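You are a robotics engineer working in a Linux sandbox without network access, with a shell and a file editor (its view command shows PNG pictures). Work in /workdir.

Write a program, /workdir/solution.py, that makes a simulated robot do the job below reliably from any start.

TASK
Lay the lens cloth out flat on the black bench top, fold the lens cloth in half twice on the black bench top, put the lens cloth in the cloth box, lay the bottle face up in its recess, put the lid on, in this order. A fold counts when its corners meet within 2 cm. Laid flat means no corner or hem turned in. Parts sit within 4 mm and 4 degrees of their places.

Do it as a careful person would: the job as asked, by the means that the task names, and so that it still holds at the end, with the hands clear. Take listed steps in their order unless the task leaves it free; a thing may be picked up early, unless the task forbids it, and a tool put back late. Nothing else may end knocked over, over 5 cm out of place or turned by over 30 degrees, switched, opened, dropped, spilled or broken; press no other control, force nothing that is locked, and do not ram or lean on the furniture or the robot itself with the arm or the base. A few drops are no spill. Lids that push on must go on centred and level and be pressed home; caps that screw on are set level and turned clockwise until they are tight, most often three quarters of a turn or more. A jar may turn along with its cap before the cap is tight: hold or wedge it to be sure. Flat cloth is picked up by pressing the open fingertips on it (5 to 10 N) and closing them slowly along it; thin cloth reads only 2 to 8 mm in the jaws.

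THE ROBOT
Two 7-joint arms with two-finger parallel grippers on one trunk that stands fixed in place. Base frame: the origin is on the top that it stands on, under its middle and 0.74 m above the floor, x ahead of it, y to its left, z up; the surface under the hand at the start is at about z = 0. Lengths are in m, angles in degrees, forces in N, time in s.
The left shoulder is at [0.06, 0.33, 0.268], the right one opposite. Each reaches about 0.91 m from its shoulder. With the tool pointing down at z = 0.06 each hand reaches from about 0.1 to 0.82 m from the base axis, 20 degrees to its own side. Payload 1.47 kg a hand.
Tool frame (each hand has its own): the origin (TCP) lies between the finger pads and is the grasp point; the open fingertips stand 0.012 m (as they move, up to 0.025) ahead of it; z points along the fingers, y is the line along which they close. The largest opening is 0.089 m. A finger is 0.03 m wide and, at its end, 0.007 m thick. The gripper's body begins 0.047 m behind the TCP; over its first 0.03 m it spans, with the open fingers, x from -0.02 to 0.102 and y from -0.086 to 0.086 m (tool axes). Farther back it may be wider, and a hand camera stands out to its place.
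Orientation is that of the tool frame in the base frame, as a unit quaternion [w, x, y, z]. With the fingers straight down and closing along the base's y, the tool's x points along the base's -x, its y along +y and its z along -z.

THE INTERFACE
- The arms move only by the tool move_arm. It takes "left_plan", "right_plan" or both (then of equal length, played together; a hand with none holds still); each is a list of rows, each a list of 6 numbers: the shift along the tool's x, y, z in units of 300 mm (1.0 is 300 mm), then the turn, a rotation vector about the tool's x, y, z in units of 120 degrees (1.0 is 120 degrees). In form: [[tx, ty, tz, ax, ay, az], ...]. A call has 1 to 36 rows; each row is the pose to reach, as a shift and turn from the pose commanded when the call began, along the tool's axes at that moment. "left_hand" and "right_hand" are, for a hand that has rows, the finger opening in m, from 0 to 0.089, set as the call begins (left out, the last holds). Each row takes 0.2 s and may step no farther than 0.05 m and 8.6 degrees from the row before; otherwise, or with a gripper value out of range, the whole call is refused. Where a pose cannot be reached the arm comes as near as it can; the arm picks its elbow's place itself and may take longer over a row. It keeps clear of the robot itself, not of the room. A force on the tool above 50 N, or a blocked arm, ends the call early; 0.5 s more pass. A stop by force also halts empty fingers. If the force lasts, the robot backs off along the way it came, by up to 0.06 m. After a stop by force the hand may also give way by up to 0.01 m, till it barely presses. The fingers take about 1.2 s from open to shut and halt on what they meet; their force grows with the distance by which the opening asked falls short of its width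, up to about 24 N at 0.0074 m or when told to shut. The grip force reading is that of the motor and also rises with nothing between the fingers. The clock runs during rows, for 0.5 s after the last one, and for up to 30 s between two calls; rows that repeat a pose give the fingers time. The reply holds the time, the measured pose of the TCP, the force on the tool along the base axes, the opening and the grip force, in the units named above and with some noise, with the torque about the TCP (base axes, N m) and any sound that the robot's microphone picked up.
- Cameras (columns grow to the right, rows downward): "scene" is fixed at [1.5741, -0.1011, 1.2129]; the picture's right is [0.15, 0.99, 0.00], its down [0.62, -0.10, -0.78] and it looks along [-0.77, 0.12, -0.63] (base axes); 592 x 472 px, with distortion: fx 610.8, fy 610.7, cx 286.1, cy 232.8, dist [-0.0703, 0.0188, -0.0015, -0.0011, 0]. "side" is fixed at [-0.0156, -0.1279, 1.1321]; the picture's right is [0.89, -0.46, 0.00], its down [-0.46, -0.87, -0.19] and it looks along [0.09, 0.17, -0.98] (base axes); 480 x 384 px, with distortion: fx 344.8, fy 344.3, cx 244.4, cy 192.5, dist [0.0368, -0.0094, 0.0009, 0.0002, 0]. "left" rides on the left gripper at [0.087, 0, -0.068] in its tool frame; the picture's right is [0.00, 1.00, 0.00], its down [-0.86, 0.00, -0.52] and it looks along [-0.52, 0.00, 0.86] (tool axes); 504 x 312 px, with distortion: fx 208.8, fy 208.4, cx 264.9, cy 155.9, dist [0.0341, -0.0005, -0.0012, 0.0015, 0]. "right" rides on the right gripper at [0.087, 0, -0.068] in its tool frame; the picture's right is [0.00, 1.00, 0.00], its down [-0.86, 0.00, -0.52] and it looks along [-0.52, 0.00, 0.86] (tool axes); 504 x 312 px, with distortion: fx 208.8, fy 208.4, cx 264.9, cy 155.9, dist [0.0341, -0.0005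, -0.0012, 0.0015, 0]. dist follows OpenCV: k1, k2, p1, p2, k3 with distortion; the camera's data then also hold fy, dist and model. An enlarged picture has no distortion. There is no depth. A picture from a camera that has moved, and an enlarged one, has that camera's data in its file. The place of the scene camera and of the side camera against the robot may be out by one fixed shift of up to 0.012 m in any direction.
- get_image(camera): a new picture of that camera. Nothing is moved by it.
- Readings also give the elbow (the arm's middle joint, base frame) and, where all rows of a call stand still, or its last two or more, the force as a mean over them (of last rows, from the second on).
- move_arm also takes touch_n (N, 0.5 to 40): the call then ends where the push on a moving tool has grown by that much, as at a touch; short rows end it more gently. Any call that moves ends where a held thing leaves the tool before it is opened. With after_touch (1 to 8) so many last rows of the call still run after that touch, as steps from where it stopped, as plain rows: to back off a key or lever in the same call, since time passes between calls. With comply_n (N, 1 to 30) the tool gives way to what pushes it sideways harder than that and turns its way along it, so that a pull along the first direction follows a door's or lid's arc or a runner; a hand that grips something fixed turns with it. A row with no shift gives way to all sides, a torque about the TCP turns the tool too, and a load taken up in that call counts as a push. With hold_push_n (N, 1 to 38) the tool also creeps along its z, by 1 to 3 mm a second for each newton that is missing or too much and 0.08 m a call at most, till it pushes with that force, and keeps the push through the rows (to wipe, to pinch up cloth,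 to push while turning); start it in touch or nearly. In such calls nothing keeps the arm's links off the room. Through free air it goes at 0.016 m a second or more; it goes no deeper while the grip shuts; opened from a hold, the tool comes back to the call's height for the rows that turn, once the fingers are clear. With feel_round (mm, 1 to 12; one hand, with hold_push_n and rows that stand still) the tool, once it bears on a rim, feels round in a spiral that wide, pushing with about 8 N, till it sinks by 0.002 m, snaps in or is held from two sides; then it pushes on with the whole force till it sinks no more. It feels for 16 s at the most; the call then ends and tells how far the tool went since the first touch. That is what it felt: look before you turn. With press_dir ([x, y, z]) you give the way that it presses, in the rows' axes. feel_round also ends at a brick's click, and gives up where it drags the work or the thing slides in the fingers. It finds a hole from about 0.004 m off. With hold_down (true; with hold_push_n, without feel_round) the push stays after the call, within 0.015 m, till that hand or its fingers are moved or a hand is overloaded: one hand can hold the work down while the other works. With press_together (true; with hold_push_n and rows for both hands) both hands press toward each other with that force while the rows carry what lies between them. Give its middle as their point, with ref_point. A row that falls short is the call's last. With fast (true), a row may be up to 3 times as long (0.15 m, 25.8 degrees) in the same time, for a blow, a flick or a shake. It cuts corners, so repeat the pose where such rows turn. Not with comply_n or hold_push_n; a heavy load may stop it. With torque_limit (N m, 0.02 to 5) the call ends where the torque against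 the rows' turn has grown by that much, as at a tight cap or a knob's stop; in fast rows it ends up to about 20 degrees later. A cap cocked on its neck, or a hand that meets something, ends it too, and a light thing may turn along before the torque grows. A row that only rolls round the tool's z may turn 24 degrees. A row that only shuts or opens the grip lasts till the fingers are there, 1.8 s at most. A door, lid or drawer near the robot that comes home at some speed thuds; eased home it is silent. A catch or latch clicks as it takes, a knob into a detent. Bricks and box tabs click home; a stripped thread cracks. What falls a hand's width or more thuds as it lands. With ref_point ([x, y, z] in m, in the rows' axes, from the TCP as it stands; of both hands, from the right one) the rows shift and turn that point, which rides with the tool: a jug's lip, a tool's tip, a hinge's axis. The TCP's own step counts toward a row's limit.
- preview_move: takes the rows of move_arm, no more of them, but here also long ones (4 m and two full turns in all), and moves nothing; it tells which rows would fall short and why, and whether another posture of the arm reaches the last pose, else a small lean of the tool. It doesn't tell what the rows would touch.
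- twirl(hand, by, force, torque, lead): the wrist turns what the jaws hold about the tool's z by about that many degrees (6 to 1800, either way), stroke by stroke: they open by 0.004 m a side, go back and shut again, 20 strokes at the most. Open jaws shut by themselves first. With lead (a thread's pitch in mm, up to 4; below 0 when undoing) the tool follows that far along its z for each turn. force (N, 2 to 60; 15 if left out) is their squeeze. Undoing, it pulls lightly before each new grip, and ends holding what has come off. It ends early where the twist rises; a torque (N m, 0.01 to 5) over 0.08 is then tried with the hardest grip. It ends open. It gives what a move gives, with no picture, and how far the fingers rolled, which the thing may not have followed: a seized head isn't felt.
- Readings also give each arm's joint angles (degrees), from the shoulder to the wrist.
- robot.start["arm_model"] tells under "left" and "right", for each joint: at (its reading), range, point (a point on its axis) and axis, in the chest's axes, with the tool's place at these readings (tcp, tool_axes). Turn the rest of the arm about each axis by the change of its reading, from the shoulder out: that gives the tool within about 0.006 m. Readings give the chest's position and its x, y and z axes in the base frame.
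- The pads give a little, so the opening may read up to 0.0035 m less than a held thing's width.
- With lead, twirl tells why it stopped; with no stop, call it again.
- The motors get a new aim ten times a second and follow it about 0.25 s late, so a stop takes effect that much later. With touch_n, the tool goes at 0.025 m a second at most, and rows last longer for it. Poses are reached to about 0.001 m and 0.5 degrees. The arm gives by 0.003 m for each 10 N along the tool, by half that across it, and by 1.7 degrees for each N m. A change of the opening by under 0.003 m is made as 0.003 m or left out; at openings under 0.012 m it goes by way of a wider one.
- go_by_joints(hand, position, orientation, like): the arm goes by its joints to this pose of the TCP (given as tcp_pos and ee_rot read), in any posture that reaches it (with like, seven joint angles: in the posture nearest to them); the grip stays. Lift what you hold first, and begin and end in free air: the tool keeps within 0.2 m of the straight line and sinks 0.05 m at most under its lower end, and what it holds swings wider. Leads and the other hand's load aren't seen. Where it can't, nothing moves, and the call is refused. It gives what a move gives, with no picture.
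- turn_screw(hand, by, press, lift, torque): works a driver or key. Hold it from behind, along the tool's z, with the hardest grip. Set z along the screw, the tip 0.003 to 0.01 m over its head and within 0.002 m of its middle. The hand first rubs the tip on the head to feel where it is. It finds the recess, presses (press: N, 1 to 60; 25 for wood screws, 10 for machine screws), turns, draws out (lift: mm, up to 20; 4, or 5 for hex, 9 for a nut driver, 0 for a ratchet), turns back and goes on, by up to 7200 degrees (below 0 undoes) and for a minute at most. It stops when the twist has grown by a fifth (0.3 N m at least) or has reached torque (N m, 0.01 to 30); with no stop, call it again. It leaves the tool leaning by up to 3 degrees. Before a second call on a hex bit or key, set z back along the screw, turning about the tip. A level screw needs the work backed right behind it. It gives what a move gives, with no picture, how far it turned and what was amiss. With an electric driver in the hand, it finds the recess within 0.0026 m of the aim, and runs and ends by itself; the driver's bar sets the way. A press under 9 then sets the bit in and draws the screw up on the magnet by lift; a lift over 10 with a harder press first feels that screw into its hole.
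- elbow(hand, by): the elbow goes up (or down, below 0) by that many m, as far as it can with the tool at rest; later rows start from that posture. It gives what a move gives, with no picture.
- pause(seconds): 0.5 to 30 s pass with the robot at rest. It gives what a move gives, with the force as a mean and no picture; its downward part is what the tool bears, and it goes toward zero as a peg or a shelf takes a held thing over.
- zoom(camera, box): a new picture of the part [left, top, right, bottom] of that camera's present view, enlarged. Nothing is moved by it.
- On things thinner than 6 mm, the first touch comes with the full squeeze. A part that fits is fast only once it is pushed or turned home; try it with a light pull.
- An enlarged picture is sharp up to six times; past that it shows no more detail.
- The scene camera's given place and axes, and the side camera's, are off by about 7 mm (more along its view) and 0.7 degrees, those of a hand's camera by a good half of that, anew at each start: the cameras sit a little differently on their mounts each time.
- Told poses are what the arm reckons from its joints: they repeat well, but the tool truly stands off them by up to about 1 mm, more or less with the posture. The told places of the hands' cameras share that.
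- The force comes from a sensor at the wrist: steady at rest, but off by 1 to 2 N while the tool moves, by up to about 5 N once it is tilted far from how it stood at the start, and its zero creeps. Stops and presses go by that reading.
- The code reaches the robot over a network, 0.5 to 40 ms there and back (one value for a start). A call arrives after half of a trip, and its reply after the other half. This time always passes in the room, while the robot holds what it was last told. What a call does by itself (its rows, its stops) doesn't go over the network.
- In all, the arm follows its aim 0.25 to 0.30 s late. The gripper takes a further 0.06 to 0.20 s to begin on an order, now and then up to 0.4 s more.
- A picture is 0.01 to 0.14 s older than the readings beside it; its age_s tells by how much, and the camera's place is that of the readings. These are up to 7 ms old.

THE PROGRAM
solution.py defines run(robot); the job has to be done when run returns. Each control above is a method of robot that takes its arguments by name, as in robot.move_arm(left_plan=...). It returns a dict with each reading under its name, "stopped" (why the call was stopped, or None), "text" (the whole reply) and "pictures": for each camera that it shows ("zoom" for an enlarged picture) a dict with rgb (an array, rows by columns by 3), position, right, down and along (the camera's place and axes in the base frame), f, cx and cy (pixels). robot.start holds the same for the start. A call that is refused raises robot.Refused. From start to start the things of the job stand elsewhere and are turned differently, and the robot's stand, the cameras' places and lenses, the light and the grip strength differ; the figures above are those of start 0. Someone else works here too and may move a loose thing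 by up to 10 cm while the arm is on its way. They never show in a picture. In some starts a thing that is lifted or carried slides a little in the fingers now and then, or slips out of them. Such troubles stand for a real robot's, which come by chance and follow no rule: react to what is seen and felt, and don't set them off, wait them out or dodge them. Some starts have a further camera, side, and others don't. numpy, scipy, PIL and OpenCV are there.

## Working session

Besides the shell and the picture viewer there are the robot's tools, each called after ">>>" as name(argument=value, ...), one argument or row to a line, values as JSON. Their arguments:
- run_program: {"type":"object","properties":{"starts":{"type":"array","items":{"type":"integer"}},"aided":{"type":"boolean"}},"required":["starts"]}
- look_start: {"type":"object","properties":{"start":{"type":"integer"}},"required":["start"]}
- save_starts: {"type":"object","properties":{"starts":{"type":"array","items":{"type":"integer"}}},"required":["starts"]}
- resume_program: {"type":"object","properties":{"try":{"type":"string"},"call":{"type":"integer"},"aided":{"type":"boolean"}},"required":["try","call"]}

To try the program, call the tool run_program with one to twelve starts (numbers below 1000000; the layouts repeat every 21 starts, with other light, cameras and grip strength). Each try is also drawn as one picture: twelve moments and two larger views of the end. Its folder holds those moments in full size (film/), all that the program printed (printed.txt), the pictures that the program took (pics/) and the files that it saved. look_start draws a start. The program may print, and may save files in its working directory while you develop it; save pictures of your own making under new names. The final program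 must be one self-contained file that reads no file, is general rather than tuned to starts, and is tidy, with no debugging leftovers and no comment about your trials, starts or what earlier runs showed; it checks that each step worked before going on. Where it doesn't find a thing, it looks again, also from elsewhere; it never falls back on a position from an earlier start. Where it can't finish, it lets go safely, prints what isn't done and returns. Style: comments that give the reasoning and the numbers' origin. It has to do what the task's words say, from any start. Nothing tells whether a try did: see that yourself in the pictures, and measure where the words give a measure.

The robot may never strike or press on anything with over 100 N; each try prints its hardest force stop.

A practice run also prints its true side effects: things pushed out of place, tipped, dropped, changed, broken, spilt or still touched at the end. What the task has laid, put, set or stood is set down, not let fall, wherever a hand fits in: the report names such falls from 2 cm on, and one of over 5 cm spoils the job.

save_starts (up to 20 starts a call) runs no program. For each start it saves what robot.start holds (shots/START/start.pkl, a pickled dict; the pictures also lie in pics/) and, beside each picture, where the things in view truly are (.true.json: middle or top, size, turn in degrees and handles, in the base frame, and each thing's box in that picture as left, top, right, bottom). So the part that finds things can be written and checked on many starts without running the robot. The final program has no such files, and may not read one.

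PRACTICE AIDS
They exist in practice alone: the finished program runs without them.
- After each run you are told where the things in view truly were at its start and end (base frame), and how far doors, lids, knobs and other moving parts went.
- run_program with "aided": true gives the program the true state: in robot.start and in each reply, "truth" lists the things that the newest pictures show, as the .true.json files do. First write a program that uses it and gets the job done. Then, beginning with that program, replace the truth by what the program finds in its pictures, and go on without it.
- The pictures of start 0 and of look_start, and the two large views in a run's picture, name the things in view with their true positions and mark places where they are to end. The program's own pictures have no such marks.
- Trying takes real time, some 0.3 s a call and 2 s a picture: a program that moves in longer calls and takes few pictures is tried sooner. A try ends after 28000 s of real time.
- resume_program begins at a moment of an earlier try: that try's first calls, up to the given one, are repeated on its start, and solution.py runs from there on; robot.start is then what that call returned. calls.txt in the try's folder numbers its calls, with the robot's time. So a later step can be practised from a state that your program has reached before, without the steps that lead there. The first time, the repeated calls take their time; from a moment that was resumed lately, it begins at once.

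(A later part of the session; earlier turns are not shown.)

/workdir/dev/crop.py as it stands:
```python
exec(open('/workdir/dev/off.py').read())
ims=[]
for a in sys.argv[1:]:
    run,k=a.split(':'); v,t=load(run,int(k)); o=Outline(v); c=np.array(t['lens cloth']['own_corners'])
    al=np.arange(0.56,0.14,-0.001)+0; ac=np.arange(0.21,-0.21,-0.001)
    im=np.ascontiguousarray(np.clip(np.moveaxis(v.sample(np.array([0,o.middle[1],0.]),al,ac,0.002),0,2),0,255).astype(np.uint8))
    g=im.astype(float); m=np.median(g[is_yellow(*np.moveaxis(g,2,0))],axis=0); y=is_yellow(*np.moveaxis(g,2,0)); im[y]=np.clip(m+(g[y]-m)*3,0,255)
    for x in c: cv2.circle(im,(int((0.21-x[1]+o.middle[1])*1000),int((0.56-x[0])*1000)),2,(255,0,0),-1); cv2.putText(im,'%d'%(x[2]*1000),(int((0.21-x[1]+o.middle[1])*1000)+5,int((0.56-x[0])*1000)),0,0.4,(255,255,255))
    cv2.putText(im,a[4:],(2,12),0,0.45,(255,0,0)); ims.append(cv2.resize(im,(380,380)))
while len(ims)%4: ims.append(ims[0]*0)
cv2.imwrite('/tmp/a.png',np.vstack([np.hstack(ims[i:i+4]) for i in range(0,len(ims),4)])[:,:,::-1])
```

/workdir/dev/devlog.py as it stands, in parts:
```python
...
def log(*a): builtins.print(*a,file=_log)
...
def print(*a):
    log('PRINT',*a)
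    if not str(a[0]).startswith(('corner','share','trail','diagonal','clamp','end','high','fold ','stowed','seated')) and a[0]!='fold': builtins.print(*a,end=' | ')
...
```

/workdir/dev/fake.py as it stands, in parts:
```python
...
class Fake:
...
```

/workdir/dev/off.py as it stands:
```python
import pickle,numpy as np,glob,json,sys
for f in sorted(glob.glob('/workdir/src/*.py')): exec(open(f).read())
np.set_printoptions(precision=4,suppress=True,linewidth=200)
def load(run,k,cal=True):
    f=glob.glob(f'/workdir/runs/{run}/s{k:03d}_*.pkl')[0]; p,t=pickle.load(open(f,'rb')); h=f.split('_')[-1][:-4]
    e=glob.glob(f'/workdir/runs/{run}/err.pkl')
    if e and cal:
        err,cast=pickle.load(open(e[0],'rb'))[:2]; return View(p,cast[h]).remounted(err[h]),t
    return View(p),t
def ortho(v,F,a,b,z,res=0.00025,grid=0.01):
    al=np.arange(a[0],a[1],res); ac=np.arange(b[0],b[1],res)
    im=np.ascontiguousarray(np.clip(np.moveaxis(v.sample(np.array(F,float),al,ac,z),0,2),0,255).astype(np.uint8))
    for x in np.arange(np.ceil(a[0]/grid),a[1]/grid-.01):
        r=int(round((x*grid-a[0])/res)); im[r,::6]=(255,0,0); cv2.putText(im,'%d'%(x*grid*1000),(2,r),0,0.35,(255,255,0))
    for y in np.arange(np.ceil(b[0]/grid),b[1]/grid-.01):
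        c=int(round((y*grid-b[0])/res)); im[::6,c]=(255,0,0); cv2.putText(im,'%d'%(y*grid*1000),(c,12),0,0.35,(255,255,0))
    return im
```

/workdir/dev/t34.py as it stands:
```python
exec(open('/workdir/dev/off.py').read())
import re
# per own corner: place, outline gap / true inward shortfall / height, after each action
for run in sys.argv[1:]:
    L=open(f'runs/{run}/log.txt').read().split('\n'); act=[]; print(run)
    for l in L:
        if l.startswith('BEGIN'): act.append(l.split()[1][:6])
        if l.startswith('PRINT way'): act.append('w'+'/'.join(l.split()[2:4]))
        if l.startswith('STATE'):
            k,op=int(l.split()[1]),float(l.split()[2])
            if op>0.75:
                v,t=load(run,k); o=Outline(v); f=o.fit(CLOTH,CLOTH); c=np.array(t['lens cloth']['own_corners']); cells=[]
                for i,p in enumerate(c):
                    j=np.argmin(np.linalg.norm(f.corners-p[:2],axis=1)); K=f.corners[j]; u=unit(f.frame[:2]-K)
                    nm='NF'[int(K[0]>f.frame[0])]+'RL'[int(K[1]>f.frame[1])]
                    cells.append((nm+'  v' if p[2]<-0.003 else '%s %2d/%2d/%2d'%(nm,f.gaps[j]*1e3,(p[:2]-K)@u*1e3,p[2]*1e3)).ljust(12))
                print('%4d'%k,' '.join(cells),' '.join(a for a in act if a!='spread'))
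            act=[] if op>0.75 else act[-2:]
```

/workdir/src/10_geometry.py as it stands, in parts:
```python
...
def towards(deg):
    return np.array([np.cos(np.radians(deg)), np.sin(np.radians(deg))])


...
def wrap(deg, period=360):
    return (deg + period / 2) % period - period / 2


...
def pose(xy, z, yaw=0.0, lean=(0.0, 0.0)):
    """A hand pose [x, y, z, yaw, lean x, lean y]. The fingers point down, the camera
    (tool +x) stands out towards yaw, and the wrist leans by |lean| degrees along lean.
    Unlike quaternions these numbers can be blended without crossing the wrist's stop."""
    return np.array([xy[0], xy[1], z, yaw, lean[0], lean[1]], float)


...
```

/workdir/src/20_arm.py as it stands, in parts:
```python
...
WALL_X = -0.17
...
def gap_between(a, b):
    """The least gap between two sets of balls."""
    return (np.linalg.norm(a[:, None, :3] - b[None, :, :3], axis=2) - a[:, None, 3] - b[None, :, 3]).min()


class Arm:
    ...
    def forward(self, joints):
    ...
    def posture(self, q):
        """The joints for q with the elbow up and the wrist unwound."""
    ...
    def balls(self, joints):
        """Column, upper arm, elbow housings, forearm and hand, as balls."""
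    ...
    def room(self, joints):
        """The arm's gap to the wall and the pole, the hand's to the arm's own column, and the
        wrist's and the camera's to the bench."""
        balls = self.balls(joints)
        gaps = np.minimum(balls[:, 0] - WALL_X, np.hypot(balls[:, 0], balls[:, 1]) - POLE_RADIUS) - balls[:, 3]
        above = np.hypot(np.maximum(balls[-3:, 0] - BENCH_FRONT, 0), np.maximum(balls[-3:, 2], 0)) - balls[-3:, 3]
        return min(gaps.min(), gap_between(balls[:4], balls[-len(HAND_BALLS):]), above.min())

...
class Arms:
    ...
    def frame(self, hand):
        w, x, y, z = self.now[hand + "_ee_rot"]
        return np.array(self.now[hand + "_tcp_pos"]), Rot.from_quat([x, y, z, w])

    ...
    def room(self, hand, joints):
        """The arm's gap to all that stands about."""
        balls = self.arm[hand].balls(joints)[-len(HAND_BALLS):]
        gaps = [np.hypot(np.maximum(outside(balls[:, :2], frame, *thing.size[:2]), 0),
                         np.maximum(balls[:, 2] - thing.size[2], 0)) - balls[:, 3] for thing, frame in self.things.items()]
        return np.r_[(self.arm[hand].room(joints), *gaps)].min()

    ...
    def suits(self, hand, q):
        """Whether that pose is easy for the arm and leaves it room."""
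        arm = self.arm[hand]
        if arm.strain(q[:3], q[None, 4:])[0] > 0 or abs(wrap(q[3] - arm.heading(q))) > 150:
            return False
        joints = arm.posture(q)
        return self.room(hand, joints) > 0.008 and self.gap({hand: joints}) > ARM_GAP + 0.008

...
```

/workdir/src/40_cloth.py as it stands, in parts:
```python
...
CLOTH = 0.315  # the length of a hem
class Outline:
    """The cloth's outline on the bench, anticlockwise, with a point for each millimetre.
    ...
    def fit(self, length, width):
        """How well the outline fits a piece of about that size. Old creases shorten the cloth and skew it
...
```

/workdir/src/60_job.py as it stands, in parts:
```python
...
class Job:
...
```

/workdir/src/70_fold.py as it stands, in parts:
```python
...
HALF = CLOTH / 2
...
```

View /tmp/a.png

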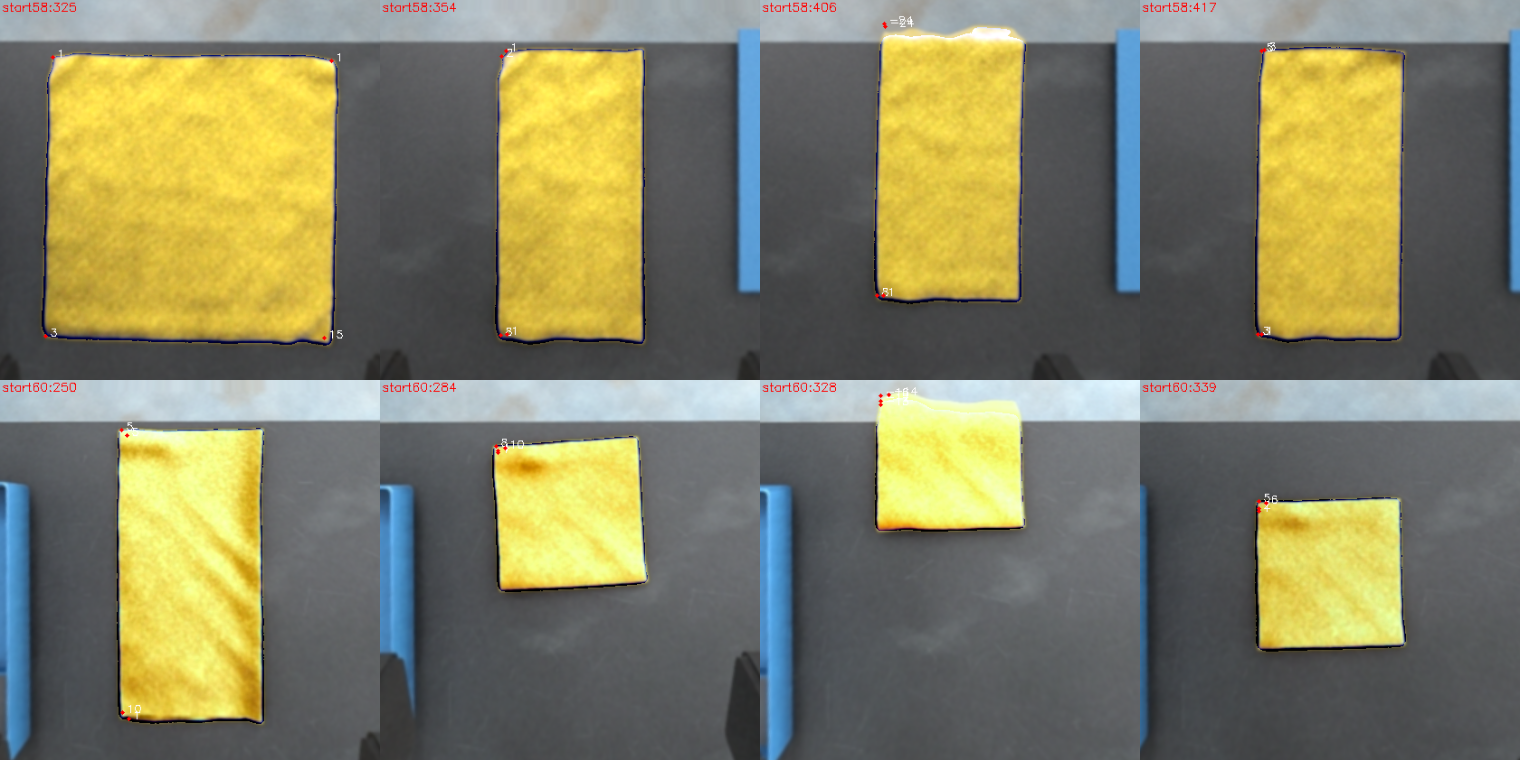

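```bash
cd /workdir && cat > dev/t39.py <<'P'
exec(open('/workdir/dev/off.py').read())
import re
np.set_printoptions(precision=0)
for d in sorted(glob.glob('runs/%s_start*'%sys.argv[1])):
    run=d[5:]; L=open(d+'/log.txt').read().split('\n'); st=[int(l.split()[1]) for l in L if l.startswith('STATE')]
    for n,l in enumerate(L):
        if l.startswith('BEGIN first_fold'):
            k=int(l.split()[2]); pre=[x for x in st if x<=k][-1]; post=[x for x in st if x>k][:1]
            if not post: continue
            v,t=load(run,pre); c=np.array(t['lens cloth']['own_corners']); f=Outline(v).fit(CLOTH,CLOTH)
            o=sorted(range(4),key=lambda j:(c[j,0]<c[:,0].mean(),c[j,1]<c[:,1].mean())); c=c[o]
            K=f.corners[sorted(range(4),key=lambda j:(f.corners[j,0]<f.frame[0],f.corners[j,1]<f.frame[1]))]
            line=wrap(f.frame[2],90); pf,pn=[f.frame[:2]+s*(HALF-0.02)*towards(line) for s in (1,-1)]
            u=towards(line+90)
            e=np.array(load(run,post[0])[1]['lens cloth']['own_corners'])[o]
            print(run,'FL=%d'%o[0],'pinch-mid(fit) F %3.0f N %3.0f'%((pf-K[:2].mean(0))@u*1e3,(pn-K[2:].mean(0))@u*1e3),'(true) F %3.0f N %3.0f'%((pf-c[:2,:2].mean(0))@u*1e3,(pn-c[2:,:2].mean(0))@u*1e3),
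                  'z',c[:,2]*1e3,'| FL-FR',(e[0]-e[1])*1e3,'NL-NR',(e[2]-e[3])*1e3,'z',e[:,2]*1e3)
P
python3 dev/t39.py '06[02]'
```

```text
060_start43 FL=1 pinch-mid(fit) F  -1 N   1 (true) F   1 N  -1 z [1. 1. 1. 1.] | FL-FR [-1.  5.  1.] NL-NR [-2.  6.  3.] z [ 2.  1. 13. 10.]
060_start44 FL=2 pinch-mid(fit) F   0 N   0 (true) F   1 N   4 z [4. 1. 1. 1.] | FL-FR [-1.  1.  2.] NL-NR [-2. -4.  0.] z [10.  8.  4.  4.]
060_start45 FL=2 pinch-mid(fit) F  -1 N   1 (true) F  -4 N   7 z [ 2. 20. 19.  1.] | FL-FR [19. 23.  4.] NL-NR [13. -5. 14.] z [ 5.  1. 21.  7.]
060_start47 FL=3 pinch-mid(fit) F   2 N  -2 (true) F   2 N  -2 z [ 1. 10.  2.  1.] | FL-FR [-12.   4.   0.] NL-NR [-8.  3.  2.] z [1. 1. 5. 3.]
060_start48 FL=2 pinch-mid(fit) F  -1 N   1 (true) F   1 N   3 z [ 5. 11. 12.  6.] | FL-FR [4. 4. 4.] NL-NR [ 7.  7. 14.] z [ 5.  1. 17.  3.]
060_start49 FL=1 pinch-mid(fit) F   2 N  -2 (true) F   3 N  -6 z [ 1. 10. 11.  1.] | FL-FR [-4.  6.  2.] NL-NR [-3.  4.  8.] z [ 3.  1. 17.  9.]
060_start50 FL=0 pinch-mid(fit) F  -3 N   2 (true) F  -5 N   3 z [1. 9. 1. 1.] | FL-FR [12. 14. -9.] NL-NR [5. 7. 1.] z [ 1. 10.  3.  2.]
060_start51 FL=1 pinch-mid(fit) F  -3 N   3 (true) F  -5 N  -5 z [ 2. 11.  6. 18.] | FL-FR [4. 8. 6.] NL-NR [-15.  20.   9.] z [13.  7. 10.  1.]
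060_start52 FL=3 pinch-mid(fit) F   1 N  -1 (true) F   3 N  -1 z [17.  1.  1. 17.] | FL-FR [-11.   1.  18.] NL-NR [-7.  4.  6.] z [20.  2.  7.  1.]
060_start52 FL=1 pinch-mid(fit) F  -0 N   1 (true) F   2 N  -0 z [18.  1.  1. 15.] | FL-FR [-7.  1. 12.] NL-NR [-9. 11.  7.] z [18.  6.  8.  1.]
060_start53 FL=2 pinch-mid(fit) F  -2 N   2 (true) F  -5 N  -1 z [1. 1. 4. 6.] | FL-FR [3. 6. 6.] NL-NR [5. 4. 7.] z [22. 16.  8.  1.]
062_start54 FL=3 pinch-mid(fit) F   3 N  -3 (true) F   3 N  -2 z [1. 3. 1. 1.] | FL-FR [-3. 21.  7.] NL-NR [-11.   2.   0.] z [8. 1. 1. 1.]
062_start55 FL=3 pinch-mid(fit) F   2 N  -3 (true) F   4 N   1 z [7. 1. 1. 1.] | FL-FR [-7.  6.  0.] NL-NR [-6.  4.  0.] z [9. 9. 1. 1.]
062_start57 FL=3 pinch-mid(fit) F   1 N  -1 (true) F  -1 N  -2 z [1. 6. 1. 3.] | FL-FR [-4.  6.  1.] NL-NR [-5.  4.  0.] z [2. 1. 1. 1.]
062_start58 FL=1 pinch-mid(fit) F   1 N  -1 (true) F  -0 N  -3 z [ 1.  1.  3. 15.] | FL-FR [-6.  5.  1.] NL-NR [-1.  7.  7.] z [2. 1. 8. 1.]
062_start60 FL=0 pinch-mid(fit) F  -1 N   1 (true) F  -2 N   2 z [1. 1. 9. 8.] | FL-FR [6. 6. 0.] NL-NR [7. 7. 9.] z [ 5.  5. 10.  1.]
062_start60 FL=2 pinch-mid(fit) F   1 N  -0 (true) F  -3 N  -0 z [1. 1. 1. 1.] | FL-FR [ 2. 10.  6.] NL-NR [ 1.  5. -1.] z [10.  4.  3.  4.]
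062_start61 FL=1 pinch-mid(fit) F   1 N  -1 (true) F   5 N   2 z [12.  1.  1.  1.] | FL-FR [-11.  14.  11.] NL-NR [-9.  7.  1.] z [16.  5.  5.  4.]
062_start62 FL=1 pinch-mid(fit) F   1 N  -1 (true) F   3 N   0 z [ 6.  1. 10.  4.] | FL-FR [-6.  2.  1.] NL-NR [-5. -1. 16.] z [ 9.  8. 17.  1.]
062_start63 FL=1 pinch-mid(fit) F   1 N  -2 (true) F   3 N  -3 z [6. 1. 4. 1.] | FL-FR [-3.  4.  7.] NL-NR [-7.  4.  4.] z [10.  3.  5.  1.]
062_start64 FL=1 pinch-mid(fit) F   1 N  -1 (true) F   4 N  -1 z [6. 5. 1. 3.] | FL-FR [-5.  4.  8.] NL-NR [-5.  7.  1.] z [9. 1. 2. 1.]
062_start65 FL=2 pinch-mid(fit) F  -1 N   1 (true) F   0 N  -0 z [ 1.  1. 10.  1.] | FL-FR [-1.  1.  1.] NL-NR [ 7.  4. 13.] z [ 2.  1. 14.  1.]
```

```bash
cd /workdir && python3 dev/t34.py 062_start56 062_start65 062_start59 | head -40; ls runs/062_start56 | grep png | tr '\n' ' '; cat > dev/near.py <<'P'
exec(open('/workdir/dev/off.py').read())
# close-ups: run:call -> raw zoom pictures with the true corners
ims=[]
for a in sys.argv[1:]:
    run,k=a.split(':'); im=cv2.imread(glob.glob(f'runs/{run}/s{int(k):03d}_*.png')[0]); v,t=load(run,int(k))
    c=np.array(t['lens cloth']['own_corners']); im=cv2.resize(im,(380,380))
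    cv2.putText(im,a[4:]+' z'+str((c[:,2]*1e3).round().astype(int).tolist()),(2,14),0,0.45,(0,0,255)); ims.append(im)
while len(ims)%4: ims.append(ims[0]*0)
cv2.imwrite('/tmp/a.png',np.vstack([np.hstack(ims[i:i+4]) for i in range(0,len(ims),4)]))
P
```

```text
062_start56
 272 FR  v        NR 20/39/19  NL  1/ 0/ 1  FL  v        unfurl unfurl w1/-86
 281 FR  3/ 4/ 4  NR 20/40/20  NL  2/ 1/ 1  FL  9/11/10  draw
 317 FL  v        FR  v        NR  1/ 2/ 1  NL  9/12/10  w1/-96
 326 FL  3/ 5/12  FR 25/36/24  NR  2/ 4/ 1  NL 11/15/10  draw
 363 FL  v        FR  v        NR  3/ 3/ 1  NL 10/13/10  w1/-1
 372 FL  1/ 2/13  FR 24/39/22  NR  3/ 4/ 1  NL 10/13/10  draw
 410 FL  v        FR  v        NR  1/ 2/ 1  NL  8/11/10  w1/-2
 419 FL  2/ 3/12  FR 15/26/26  NR  2/ 4/ 1  NL  9/13/10  draw
 429 FL  3/ 3/13  FR 16/25/26  NR  3/ 4/ 1  NL  9/14/10  draw
 456 FL  1/ 2/12  FR 24/39/16  NR  2/ 3/ 1  NL  3/ 7/10  tend tease knead
 466 FL  2/ 2/12  FR 24/41/15  NR  2/ 4/ 1  NL  4/ 7/ 9  draw
 504 FL  v        FR  v        NR  2/ 2/ 2  NL  4/ 7/ 9  w1/1
 513 FL  2/ 4/14  FR 20/34/15  NR  2/ 3/ 1  NL  4/ 7/ 9  draw
 523 FL  2/ 3/14  FR 19/33/15  NR  3/ 5/ 1  NL  4/ 7/ 9  draw
 540 FL  1/ 3/13  FR 16/30/13  NR  2/ 4/ 2  NL  3/ 7/ 9  tend tease
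 566 FL  1/ 0/ 4  FR 18/31/13  NR  1/ 3/ 1  NL  4/ 7/ 9  tend tease knead
 576 FL  1/ 0/ 4  FR 16/29/13  NR  3/ 4/ 1  NL  4/ 8/ 9  draw
 586 FL  1/ 0/ 4  FR 16/29/13  NR  3/ 4/ 1  NL  5/ 8/ 9  draw
 632 FL  v        FR  v        NR  1/ 3/ 3  NL  4/ 6/ 9  tend w1/4
 641 FL  5/ 7/13  FR 17/32/14  NR  3/ 4/ 3  NL  4/ 6/ 8  draw
 651 FL  5/ 8/13  FR 17/32/14  NR  3/ 4/ 3  NL  4/ 7/ 9  draw
 684 FL  3/ 4/11  FR 15/29/13  NR  2/ 4/ 3  NL 11/16/11  tend tease tease knead
 701 FL  2/ 4/11  FR 15/29/13  NR  1/ 3/ 4  NL 10/16/12  tend tease
 736 FL 84/71/ 6  FR  9/ 5/ 4  NR  1/ 3/ 3  NL  3/ 7/10  tend tease knead knead
 746 FL  2/ 2/ 7  FR 12/12/ 4  NR  2/ 4/ 3  NL  4/ 8/10  draw
062_start65
 131 NL  2/24/ 1  FL  v        FR  v        NR  4/29/ 1  unfurl w1/-67
 140 NL  3/24/ 1  FL  7/ 8/ 9  FR  5/ 3/ 1  NR  2/26/ 1  draw
 175 NL  4/33/ 2  FL  v        FR  v        NR  2/24/ 1  w-1/1
 184 NL  5/33/ 2  FL  9/ 9/ 9  FR  6/ 4/ 1  NR  4/27/ 2  draw
 220 NL  4/38/ 1  FL 53/43/ 7  FR  v        NR  4/29/ 2  w-1/-1
 229 NL  5/35/ 1  FL  8/10/ 9  FR  5/ 3/ 1  NR  6/33/ 3  draw
 264 NR  0/22/ 2  NL  7/11/10  FL  v        FR  v        w1/-87
 273 NR  2/25/ 3  NL  7/11/ 9  FL  4/ 2/ 1  FR  7/22/ 1  draw
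 307 NR 11/11/ 1  NL  8/12/10  FL  v        FR  v        w1/0
 316 NR  5/ 5/ 1  NL  8/13/ 9  FL  5/ 3/ 1  FR  2/ 0/ 1  draw
 334 NR  4/ 5/ 1  NL  3/ 6/10  FL  5/ 4/ 1  FR  2/ 0/ 1  tend tease
062_start59
 169 FL 30/38/-2  NL  2/69/ 1  NR 11/14/ 9  FR 12/12/ 1  draw draw draw
film.png s006_left.png s008_left.png s010_left.png s012_left.png s014_left.png s017_right.png s019_right.png s021_right.png s023_right.png s025_right.png s027_right.png s030_right.png s033_right.png s046_right.png s048_right.png s052_left.png s066_left.png s078_right.png s083_right.png s095_right.png s110_left.png s115_left.png s128_right.png s133_right.png s148_left.png s150_left.png s174_right.png s178_left.png s192_right.png s197_right.png s210_left.png s212_left.png s235_right.png s238_right.png s250_left.png s272_right.png s281_right.png s284_right.png s294_left.png s317_right.png s326_right.png s329_right.png s339_left.png s363_right.png s372_right.png s375_right.png s387_left.png s410_right.png s419_right.png s429_right.png s431_right.png s433_right.png s443_right.png s445_right.png s456_right.png s466_right.png s470_left.png s481_right.png s504_right.png s513_right.png s523_right.png s525_right.png s527_right.png s529_right.png s531_right.png s540_right.png s542_right.png s544_right.png s546_right.png s555_right.png s566_right.png s576_right.png s586_right.png s588_right.png s590_right.png s592_right.png s594_right.png s598_left.png s609_right.png s632_right.png s641_right.png s651_right.png s653_right.png s655_right.png s664_right.png s673_right.png s684_right.png s686_right.png s688_right.png s697_right.png s701_right.png s703_right.png s712_right.png s714_right.png s725_right.png s736_right.png s746_right.png s748_right.png s750_right.png s752_right.png s754_right.png s757_right.png s769_left.png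 
```

```bash
cd /workdir && python3 dev/crop.py 062_start56:281 062_start56:326 062_start56:429 062_start56:456 062_start56:586 062_start56:736 062_start65:140 062_start65:273 && cp /tmp/a.png /tmp/b.png && python3 dev/near.py 062_start56:431 062_start56:433 062_start56:443 062_start56:445 062_start56:531 062_start56:546 062_start56:714 062_start56:750 && python3 -c "
import cv2,numpy as np
cv2.imwrite('/tmp/a.png',np.vstack([cv2.imread('/tmp/b.png'),cv2.imread('/tmp/a.png')]))"
```

```text
(no output)
```

View /tmp/a.png

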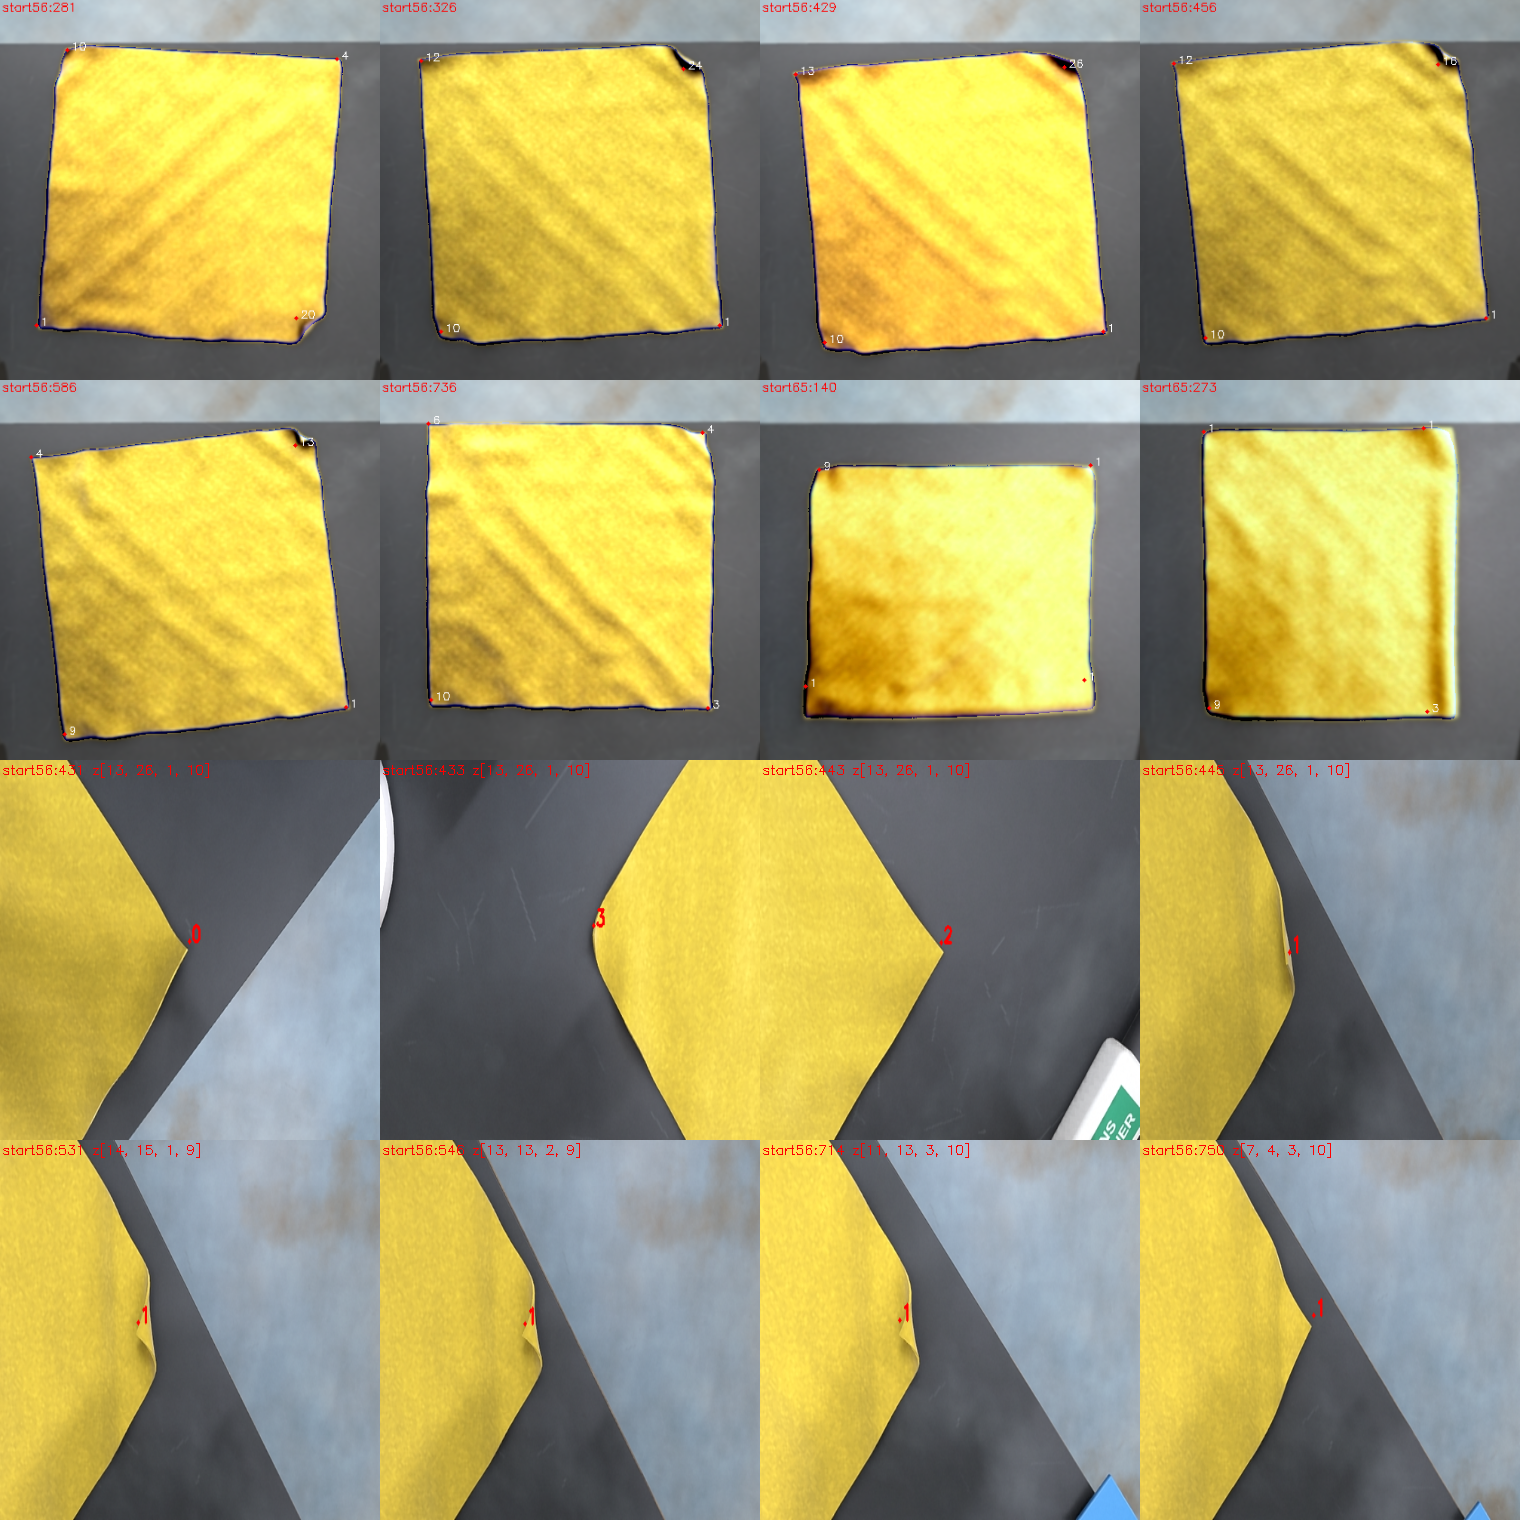

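```bash
cd /workdir && grep -n "fell short" -B14 runs/062_start61/log.txt | sed -n 1,34p | cut -c1-210; cat dev/fake.py | head -40
```

```text
1098-[#458 789s real 1455] go_by_joints {}
1099-     right [  0.541   0.16    0.12  130.911  11.894 -11.878] F [-0.4, 0.2, 0.5] w 0.0887 0.0 j [38, 53, 3, 56, 14, 72, -95]
1100-[#459 789s real 1456] zoom {'camera': 'right', 'box': [184, 41, 345, 202]}
1101-   cloth [[0.179, -0.103, 0.001], [0.21, 0.2, 0.011], [0.507, 0.186, 0.001], [0.489, -0.116, 0.001]] 0.99 top 0.011
1102-PRINT corner [0.51  0.192] 5 1
1103-[#460 792s real 1459] go_by_joints {}
1104-     right [  0.161   0.185   0.12   41.559 -12.319 -11.929] F [0.0, 0.5, 0.5] w 0.0887 0.1 j [80, 11, 0, 126, -21, 29, 56]
1105-[#461 792s real 1459] zoom {'camera': 'right', 'box': [184, 43, 344, 203]}
1106-   cloth [[0.179, -0.103, 0.001], [0.21, 0.2, 0.011], [0.507, 0.186, 0.001], [0.489, -0.116, 0.001]] 0.99 top 0.011
1107-PRINT corner [0.193 0.216] 16 7
1108-BEGIN tease 461
1109-[#462 794s real 1461] move_arm {'right_plan': 7, 'right_hand': 0.0}
1110-     right [  0.161   0.185   0.119  41.451 -11.998 -12.163] F [0.1, 0.0, 0.0] w 0.0013 1.7 j [80, 11, 0, 127, -20, 29, 56]
1111-   !! ['right hand out of reach, approached as far as the arm can: row 1 (row 1: the arm would meet the other arm; short by 0.024 m and 6.0 degrees)']
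1112:PRINT laying the cloth flat: the right hand fell short of its goal
--
1334-[#546 944s real 1583] go_by_joints {}
1335-     right [  0.541   0.16    0.12  130.757  11.835 -12.004] F [-0.6, 0.2, 0.5] w 0.0885 0.1 j [38, 52, 4, 57, 14, 71, -94]
1336-[#547 944s real 1583] zoom {'camera': 'right', 'box': [184, 42, 344, 202]}
1337-   cloth [[0.179, -0.103, 0.001], [0.21, 0.2, 0.011], [0.507, 0.186, 0.001], [0.489, -0.116, 0.001]] 0.99 top 0.011
1338-PRINT corner [0.51  0.192] 5 1
1339-[#548 948s real 1586] go_by_joints {}
1340-     right [  0.161   0.184   0.119  41.559 -12.13  -12.103] F [-0.4, -0.3, 0.0] w 0.0885 0.0 j [81, 11, -1, 127, -20, 29, 56]
1341-[#549 948s real 1586] zoom {'camera': 'right', 'box': [183, 42, 344, 203]}
1342-   cloth [[0.179, -0.103, 0.001], [0.21, 0.2, 0.011], [0.507, 0.186, 0.001], [0.489, -0.116, 0.001]] 0.99 top 0.011
1343-PRINT corner [0.193 0.216] 16 7
1344-BEGIN tease 549
1345-[#550 950s real 1588] move_arm {'right_plan': 7, 'right_hand': 0.0}
1346-     right [  0.162   0.186   0.117  41.518 -11.354 -11.556] F [-0.6, 0.1, 0.2] w 0.0 18.5 j [81, 11, 0, 126, -18, 29, 54]
1347-   !! ['right hand out of reach, approached as far as the arm can: row 1 (row 1: the arm would meet the other arm; short by 0.021 m and 5.0 degrees)']
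1348:PRINT laying the cloth flat: the right hand fell short of its goal
--
1426-[#580 1000s real 1625] go_by_joints {}
1427-     right [  0.541   0.16    0.119 131.016  12.117 -11.965] F [0.0, -0.6, 0.6] w 0.0885 0.0 j [37, 53, 5, 56, 13, 72, -94]
exec(open('/workdir/dev/off.py').read())
class Fake:
    class Refused(Exception): pass
    def __init__(s,start=5,verbose=True):
        s.start=pickle.load(open(f'/workdir/shots/{start}/start.pkl','rb')); s.v=verbose
        ch=np.array(s.start['chest position']); s.arm={h:Arm(h,s.start['arm_model'][h],ch) for h in HANDS}
        s.j={h:np.array(s.start[h+'_joint angles'],float) for h in HANDS}; s.w={h:0.089 for h in HANDS}
    def reply(s):
        r=dict(stopped=None,text='')
        for h in HANDS:
            p,R=s.arm[h].forward(s.j[h])[:2]; x,y,z,w=Rot.from_matrix(R).as_quat()
            r.update({h+'_tcp_pos':p,h+'_ee_rot':[w,x,y,z],h+'_joint angles':s.j[h],h+'_gripper_width':max(s.w[h],0.002),h+'_grip_force':20*(s.w[h]<0.003),h+'_mean force':[0,0,0],h+'_force':[0,0,0]})
        return r
    def get_image(s,camera): return s.start
    def go_by_joints(s,hand,like,**k): s.j[hand]=np.array(like); return s.reply()
    def elbow(s,hand,by):
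        arm=s.arm[hand]; j=s.j[hand]; p,R=arm.forward(j)[:2]; q=pose_of(p,Rot.from_matrix(R))
        for _ in range(60):
            tcp,rot,pts,ax=arm.forward(j); n=np.linalg.svd(np.vstack([np.cross(ax,tcp-pts).T,ax.T]))[2][-1]
            c=[arm.follow(j+d*n,q) for d in (-3,3)]; z=[arm.forward(x)[2][3][2] for x in c]
            if max(z)<=pts[3][2]: break
            j=c[int(np.argmax(z))]
        s.j[hand]=j; return s.reply()
    def move_arm(s,**k):
        for h in HANDS:
            if h+'_plan' in k:
                p,R=s.arm[h].forward(s.j[h])[:2]; R=Rot.from_matrix(R)
                for row in k[h+'_plan']:
                    q=pose_of(p+R.apply(np.array(row[:3])*0.3),R*Rot.from_rotvec(np.array(row[3:])*120,degrees=True)); s.j[h]=s.arm[h].follow(s.j[h],q)
                s.w[h]=k.get(h+'_hand',s.w[h])
                if s.v and len(k[h+'_plan'])>3: print('  ',h,q.round(2),s.j[h].round().astype(int),'room %.3f'%s.arm[h].room(s.j[h]))
        return s.reply()
def job(yb,verbose=False):
    J=Job(Fake(verbose=verbose)); J.park(); J.things.update({BOX:np.array([0.305,yb+0.35,0])})
    J.place=np.array([0.3425,min(0.04,yb+0.35-0.3025)])
    def take(hand,tip,bites=None):
        A=J.arms; yaw=J._closing_yaw(hand,tip.xy,tip.inward); A.hop(hand,A.view_pose(hand,tip.xy,0.21,[yaw]))
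        xy=tip.xy+0.016*towards(tip.inward); J.pinch({hand:(xy,yaw)},0.04); print('   take',hand,A.at(hand).round(2)); return tip
    J.take=take
    return J
```

```bash
cd /workdir && cat > dev/t40.py <<'P'
import glob,re,sys
rows=[]
for d in sorted(glob.glob('runs/%s_start*'%sys.argv[1])):
    L=open(d+'/log.txt').read().split('\n'); st=''; m=None
    for l in L:
        if l.startswith('BEGIN') and l.split()[1] in('first_fold','second_fold','stow'): st=l.split()[1][:3]
        if l.startswith('PRINT TRUE'): m=float(l.split()[-1])
        if l.startswith('PRINT fold ') and m:
            v=[float(x) for x in re.findall(r'-?\d+\.?\d*',l)]
            rows.append((st,m,d[5:],'stray %2d gap %2d excess %3d..%3d yaw %3d'%(v[3]*1e3,max(v[4:8]),min(v[8:12]),max(v[8:12]),(v[2]+45)%90-45))); m=None
for r in sorted(rows): print(*r)
P
python3 dev/t40.py '06[02]'
```

```text
fir 0.004 060_start44 stray  7 gap 11 excess   1..  7 yaw   1
fir 0.007 060_start43 stray  3 gap  5 excess   1.. 10 yaw   0
fir 0.007 062_start57 stray  5 gap  9 excess   1..  8 yaw   0
fir 0.009 060_start49 stray  4 gap  6 excess   3..  7 yaw   0
fir 0.009 060_start53 stray  3 gap  4 excess   1..  7 yaw   0
fir 0.009 062_start55 stray  5 gap  8 excess   1..  8 yaw   0
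fir 0.009 062_start63 stray  4 gap  6 excess   2..  9 yaw   0
fir 0.01 062_start58 stray  6 gap  9 excess   3..  7 yaw   0
fir 0.01 062_start64 stray  5 gap  8 excess   2..  9 yaw   0
fir 0.012 062_start60 stray  5 gap  8 excess   2..  7 yaw   0
fir 0.013 060_start47 stray  7 gap 10 excess   3..  9 yaw   0
fir 0.013 062_start60 stray  4 gap  6 excess   1..  8 yaw   0
fir 0.015 062_start65 stray  3 gap  5 excess   3..  8 yaw   0
fir 0.016 060_start52 stray  6 gap  9 excess   3..  8 yaw   0
fir 0.017 060_start48 stray  4 gap  6 excess   2..  9 yaw   0
fir 0.017 062_start62 stray  6 gap 10 excess   1..  8 yaw   0
fir 0.021 060_start50 stray  4 gap  7 excess   0..  7 yaw   0
fir 0.021 060_start52 stray  3 gap  3 excess   2..  8 yaw   0
fir 0.021 062_start61 stray  7 gap 11 excess   3.. 10 yaw   0
fir 0.022 062_start54 stray  8 gap 11 excess   1.. 11 yaw   0
fir 0.027 060_start51 stray  3 gap  2 excess   1..  4 yaw   0
fir 0.03 060_start45 stray  6 gap  7 excess   2..  8 yaw   0
sec 0.008 062_start65 stray  2 gap  4 excess   5..  7 yaw   1
sec 0.01 060_start49 stray  3 gap  5 excess   2..  6 yaw   0
sec 0.012 060_start43 stray  2 gap  4 excess   2..  7 yaw   0
sec 0.012 062_start57 stray  5 gap  7 excess   2..  8 yaw   1
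sec 0.012 062_start62 stray  4 gap  6 excess   2..  7 yaw   0
sec 0.013 060_start44 stray  1 gap  3 excess   3..  7 yaw   2
sec 0.013 062_start60 stray  1 gap  2 excess   3..  5 yaw   3
sec 0.014 060_start47 stray  7 gap  9 excess   5..  8 yaw   0
sec 0.014 062_start54 stray  1 gap  5 excess   1..  7 yaw   3
sec 0.014 062_start63 stray  4 gap  6 excess   3..  6 yaw   2
sec 0.014 062_start64 stray  4 gap  7 excess   3..  8 yaw   0
sec 0.015 060_start53 stray  2 gap  3 excess   2..  6 yaw   0
sec 0.016 062_start55 stray  3 gap  5 excess   2..  8 yaw   2
sec 0.016 062_start60 stray  2 gap  4 excess   2..  5 yaw   3
sec 0.017 060_start48 stray  1 gap  3 excess   2.. 10 yaw   4
sec 0.025 060_start51 stray  1 gap  3 excess   2..  6 yaw   0
sec 0.053 062_start61 stray  1 gap 14 excess   0.. 10 yaw  -2
sto 0.009 060_start43 stray  6 gap  8 excess   2..  5 yaw -10
sto 0.01 062_start65 stray  2 gap  3 excess -13..  7 yaw  -8
sto 0.012 060_start44 stray  4 gap  3 excess -14..  4 yaw  -6
sto 0.012 062_start54 stray  9 gap  5 excess -13..  6 yaw  -3
sto 0.014 060_start47 stray  2 gap  4 excess  -7..  6 yaw  -7
sto 0.015 060_start53 stray  5 gap  7 excess   1..  5 yaw -11
sto 0.016 060_start49 stray 10 gap 12 excess  -3..  8 yaw  -7
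sto 0.016 062_start63 stray  5 gap  5 excess   0..  4 yaw  -9
sto 0.017 062_start64 stray  3 gap  4 excess   0..  4 yaw  -9
sto 0.019 062_start55 stray  6 gap  9 excess  -1..  6 yaw -10
sto 0.021 062_start62 stray  7 gap  8 excess  -2..  7 yaw  -5
sto 0.025 060_start51 stray  5 gap  6 excess   0.. 14 yaw  -8
sto 0.025 062_start60 stray 10 gap 12 excess   1.. 16 yaw  -4
sto 0.033 062_start61 stray 26 gap 34 excess -14.. 19 yaw -11
```

```bash
cd /workdir && cat > dev/t41.py <<'P'
import glob,re,sys,numpy as np
rows=[]
for d in sorted(glob.glob('runs/%s_start*'%sys.argv[1])):
    L=open(d+'/log.txt').read().split('\n'); c=None; seen=set()
    for l in L:
        if l.startswith('   cloth'): c=np.array(eval(l[8:l.index(']]')+2]))
        if l.startswith('PRINT corner') and c is not None:
            x,y,s,h=[float(x) for x in re.findall(r'-?\d+\.?\d*',l)]
            i=np.argmin(np.linalg.norm(c[:,:2]-[x,y],axis=1)); u=c[:,:2].mean(0)-[x,y]; u/=np.linalg.norm(u)
            key=(i,round(c[i,2]*1e3),round((c[i,:2]-[x,y])@u*500))
            if key in seen: continue
            seen.add(key); rows.append((int(round(c[i,2]*1e3)),int(h),int((c[i,:2]-[x,y])@u*1e3),int(s),i,'NF'[int(u[0]<0)]+'RL'[int(u[1]<0)]))
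rows.sort(reverse=True)
print(' '.join('%s%d:z%d>%d,s%d>%d'%(r[5],r[4],*r[:4]) for r in rows if r[0]>=6 or r[1]>=5 or r[2]>=10 or r[3]>=10))
r=np.array([x[:4] for x in rows if x[0]<6]); print(len(r),(r[:,1]-r[:,0]).mean(),(r[:,3]-r[:,2]).mean(),(r[:,3]-r[:,2]).std())
P
python3 dev/t41.py 062
```

```text
FR1:z26>21,s25>23 NR1:z17>13,s12>10 FR1:z15>11,s32>22 NR3:z15>9,s9>8 FR1:z14>12,s32>19 FL1:z14>11,s19>16 FL0:z14>9,s3>5 FL1:z14>3,s22>12 FR1:z13>18,s33>20 FR1:z13>12,s29>18 FL0:z13>10,s7>9 NR3:z13>8,s12>10 FL0:z13>6,s3>4 FL1:z13>5,s23>13 FL1:z13>3,s22>12 FL1:z12>10,s10>9 NL1:z12>9,s24>18 FL1:z12>9,s20>14 NL3:z12>9,s16>16 NR3:z12>7,s25>22 FL1:z12>4,s23>13 FL1:z12>3,s22>12 FL0:z11>17,s5>6 FL0:z11>10,s4>6 FL1:z11>8,s11>10 NL1:z11>7,s23>16 FL3:z11>6,s14>12 NL3:z10>8,s8>8 NL1:z10>8,s7>7 NL3:z10>7,s13>13 NL0:z10>7,s4>5 FL1:z10>6,s18>15 FL1:z10>6,s11>11 FL3:z10>5,s14>12 FL1:z10>1,s11>12 NL3:z9>16,s14>14 NL1:z9>11,s9>10 NL1:z9>9,s7>7 NL1:z9>8,s12>12 NL3:z9>6,s9>9 NL3:z9>6,s6>7 NL3:z9>5,s7>8 FL1:z9>4,s13>13 NL2:z9>0,s9>10 NR2:z8>5,s6>8 NR2:z7>5,s6>8 FL0:z7>4,s2>4 FL3:z7>2,s7>5 FL1:z6>5,s3>6 FL1:z6>3,s5>5 FL1:z6>2,s5>7 FR0:z6>0,s5>4 FR1:z4>2,s12>13 FL3:z1>10,s14>14 NL3:z1>4,s12>11 FR3:z1>4,s9>10 FR3:z1>1,s11>12 NR0:z1>1,s9>10 NR1:z1>0,s17>18 NR3:z1>0,s17>17 NR0:z1>0,s8>10
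58 -0.7068965517241379 0.6896551724137931 1.1173690859323897
```

```bash
cd /workdir && for s in 54 63; do awk '/BEGIN pack_bottle/{f=1} /BEGIN close_box/{f=0} f' runs/062_start$s/log.txt | grep -A12 "elbow" | cut -c1-170 | grep -v "^   cloth\|!! \[\"stopped" | tail -13; echo; done; cat > /tmp/x.py <<'P'
exec(open('/workdir/dev/fake.py').read())
J=Job(Fake(verbose=False)); A=J.arms; arm=A.arm['left']
for j in ([2,-27,-53,156,-17,67,-122],[-15,-20,-34,156,-7,65,-131],[-13,-13,-36,158,-5,57,-134]):
    j=np.array(j,float); b=arm.balls(j)
    print(arm.room(j), (b[:,0]-WALL_X-b[:,3]).min(), gap_between(b[:4],b[-7:]), arm.forward(j)[0])
P
python3 /tmp/x.py
```

```text
--
[#326 556s real 873] elbow {'by': 0.1}
     left [  0.204   0.48    0.094 -89.834  14.759  21.513] F [0.6, 0.1, -1.0] w 0.0341 28.0 j [-18, -18, -31, 156, -6, 65, -132]
   !! ['left hand out of reach, approached as far as the arm can: row 1']
[#327 557s real 874] move_arm {'left_plan': 3}
     left [  0.203   0.48    0.059 -90.162   0.171   6.   ] F [0.0, -0.2, -0.9] w 0.0341 27.4 j [-28, -34, -29, 175, -19, 42, -127]
[#328 558s real 876] move_arm {'left_plan': 1, 'touch_n': 5}
     left [  0.203   0.48    0.04  -90.325  -0.389   5.92 ] F [0.3, -0.5, 1.5] w 0.0341 27.6 j [-27, -29, -31, 177, -19, 34, -128]
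PRINT high 0.0004
[#329 559s real 877] move_arm {'left_plan': 1, 'left_hand': 0.041}
     left [  0.203   0.48    0.039 -90.325  -0.389   5.92 ] F [0.8, 0.0, -0.2] w 0.0413 0.1 j [-27, -29, -31, 177, -19, 34, -128]
[#330 560s real 877] move_arm {'left_plan': 1}
     left [  0.203   0.48    0.059 -89.919   4.293  11.121] F [0.5, -0.2, -0.3] w 0.0413 0.1 j [-23, -28, -32, 170, -14, 46, -129]

--
[#274 477s real 804] elbow {'by': 0.1}
     left [  0.206   0.481   0.095 -90.582  14.891  21.241] F [0.2, 0.2, -0.2] w 0.034 24.8 j [-18, -18, -31, 156, -6, 65, -133]
   !! ['left hand out of reach, approached as far as the arm can: row 1']
[#275 478s real 805] move_arm {'left_plan': 3}
     left [  0.205   0.481   0.059 -90.325  -0.145   6.162] F [-0.4, 0.3, -0.5] w 0.034 25.0 j [-28, -34, -29, 175, -18, 41, -127]
[#276 480s real 807] move_arm {'left_plan': 1, 'touch_n': 5}
     left [  0.204   0.481   0.039 -90.325   0.017   5.838] F [0.1, 0.4, 1.3] w 0.034 25.1 j [-26, -28, -31, 176, -19, 34, -128]
PRINT high 0.0002
[#277 481s real 808] move_arm {'left_plan': 1, 'left_hand': 0.041}
     left [  0.204   0.481   0.039 -90.325   0.017   5.838] F [0.0, 0.5, 0.3] w 0.0412 0.0 j [-26, -28, -31, 176, -19, 34, -128]
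[#278 482s real 809] move_arm {'left_plan': 1}
     left [  0.204   0.481   0.059 -90.325   0.016   5.676] F [0.1, 0.4, 0.4] w 0.0412 0.0 j [-28, -34, -29, 175, -19, 41, -127]

0.03008957020170474 0.03008957020170474 0.09623014791783602 [0.2076 0.4859 0.0967]
0.06663410975860268 0.06663410975860268 0.09905964127970213 [0.2139 0.4837 0.0984]
0.09961552902068302 0.09961552902068302 0.09995011462939413 [0.2128 0.4824 0.0629]
```

```bash
cd /workdir && cat > /tmp/x.py <<'P'
exec(open('/workdir/dev/fake.py').read())
J=Job(Fake(verbose=False)); A=J.arms; arm=A.arm['left']
for yb in (-0.07,0.03,0.08,0.13,0.18):
  out=[]
  for lean in range(0,40,3):
    q=pose((0.205,yb+0.35),0.06,-90,(0,lean)); j=arm.posture(q)
    out.append('%d:%s%.0f'%(lean,'' if A.suits('left',q) else 'x',arm.room(j)*1e3))
  print(yb,*out)
print(arm.posture(pose((0.205,0.48),0.06,-90,(0,6))).round(), arm.room(np.array([-28,-34,-29,175,-19,42,-127.])))
P
python3 /tmp/x.py; for s in 55 62 64 65; do awk '/BEGIN pack_bottle/{f=1} /BEGIN close_box/{f=0} f' runs/062_start$s/log.txt | grep -B1 "PRINT high" | grep left | cut -c1-150; done
```

```text
-0.07 0:x-82 3:x-93 6:x-102 9:x-108 12:x-112 15:x-113 18:x-111 21:x-107 24:x-100 27:x-92 30:x-84 33:x-76 36:x-67 39:x-57
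0.03 0:x-97 3:x-92 6:x-85 9:x-77 12:x-69 15:x-61 18:x-51 21:x-42 24:x-32 27:x-21 30:x-9 33:x5 36:19 39:30
0.08 0:x-54 3:x-46 6:x-38 9:x-29 12:x-20 15:x-11 18:x-1 21:10 24:22 27:35 30:49 33:62 36:64 39:66
0.13 0:x-0 3:x6 6:13 9:21 12:30 15:40 18:51 21:62 24:75 27:82 30:85 33:88 36:91 39:95
0.18 0:47 3:53 6:60 9:67 12:76 15:86 18:96 21:107 24:112 27:115 30:118 33:122 36:126 39:130
[ -32.  -34.  -23.  176.  -14.   41. -130.] 0.005919591644475135
   !! ["stopped in row 1 (left hand): the force on the tool changed by as much as was asked; the commanded pose now lies on the row's line, as far alo
   !! ["stopped in row 1 (left hand): the force on the tool changed by as much as was asked; the commanded pose now lies on the row's line, as far alo
   !! ["stopped in row 1 (left hand): the force on the tool changed by as much as was asked; the commanded pose now lies on the row's line, as far alo
   !! ["stopped in row 1 (left hand): the force on the tool changed by as much as was asked; the commanded pose now lies on the row's line, as far alo
```

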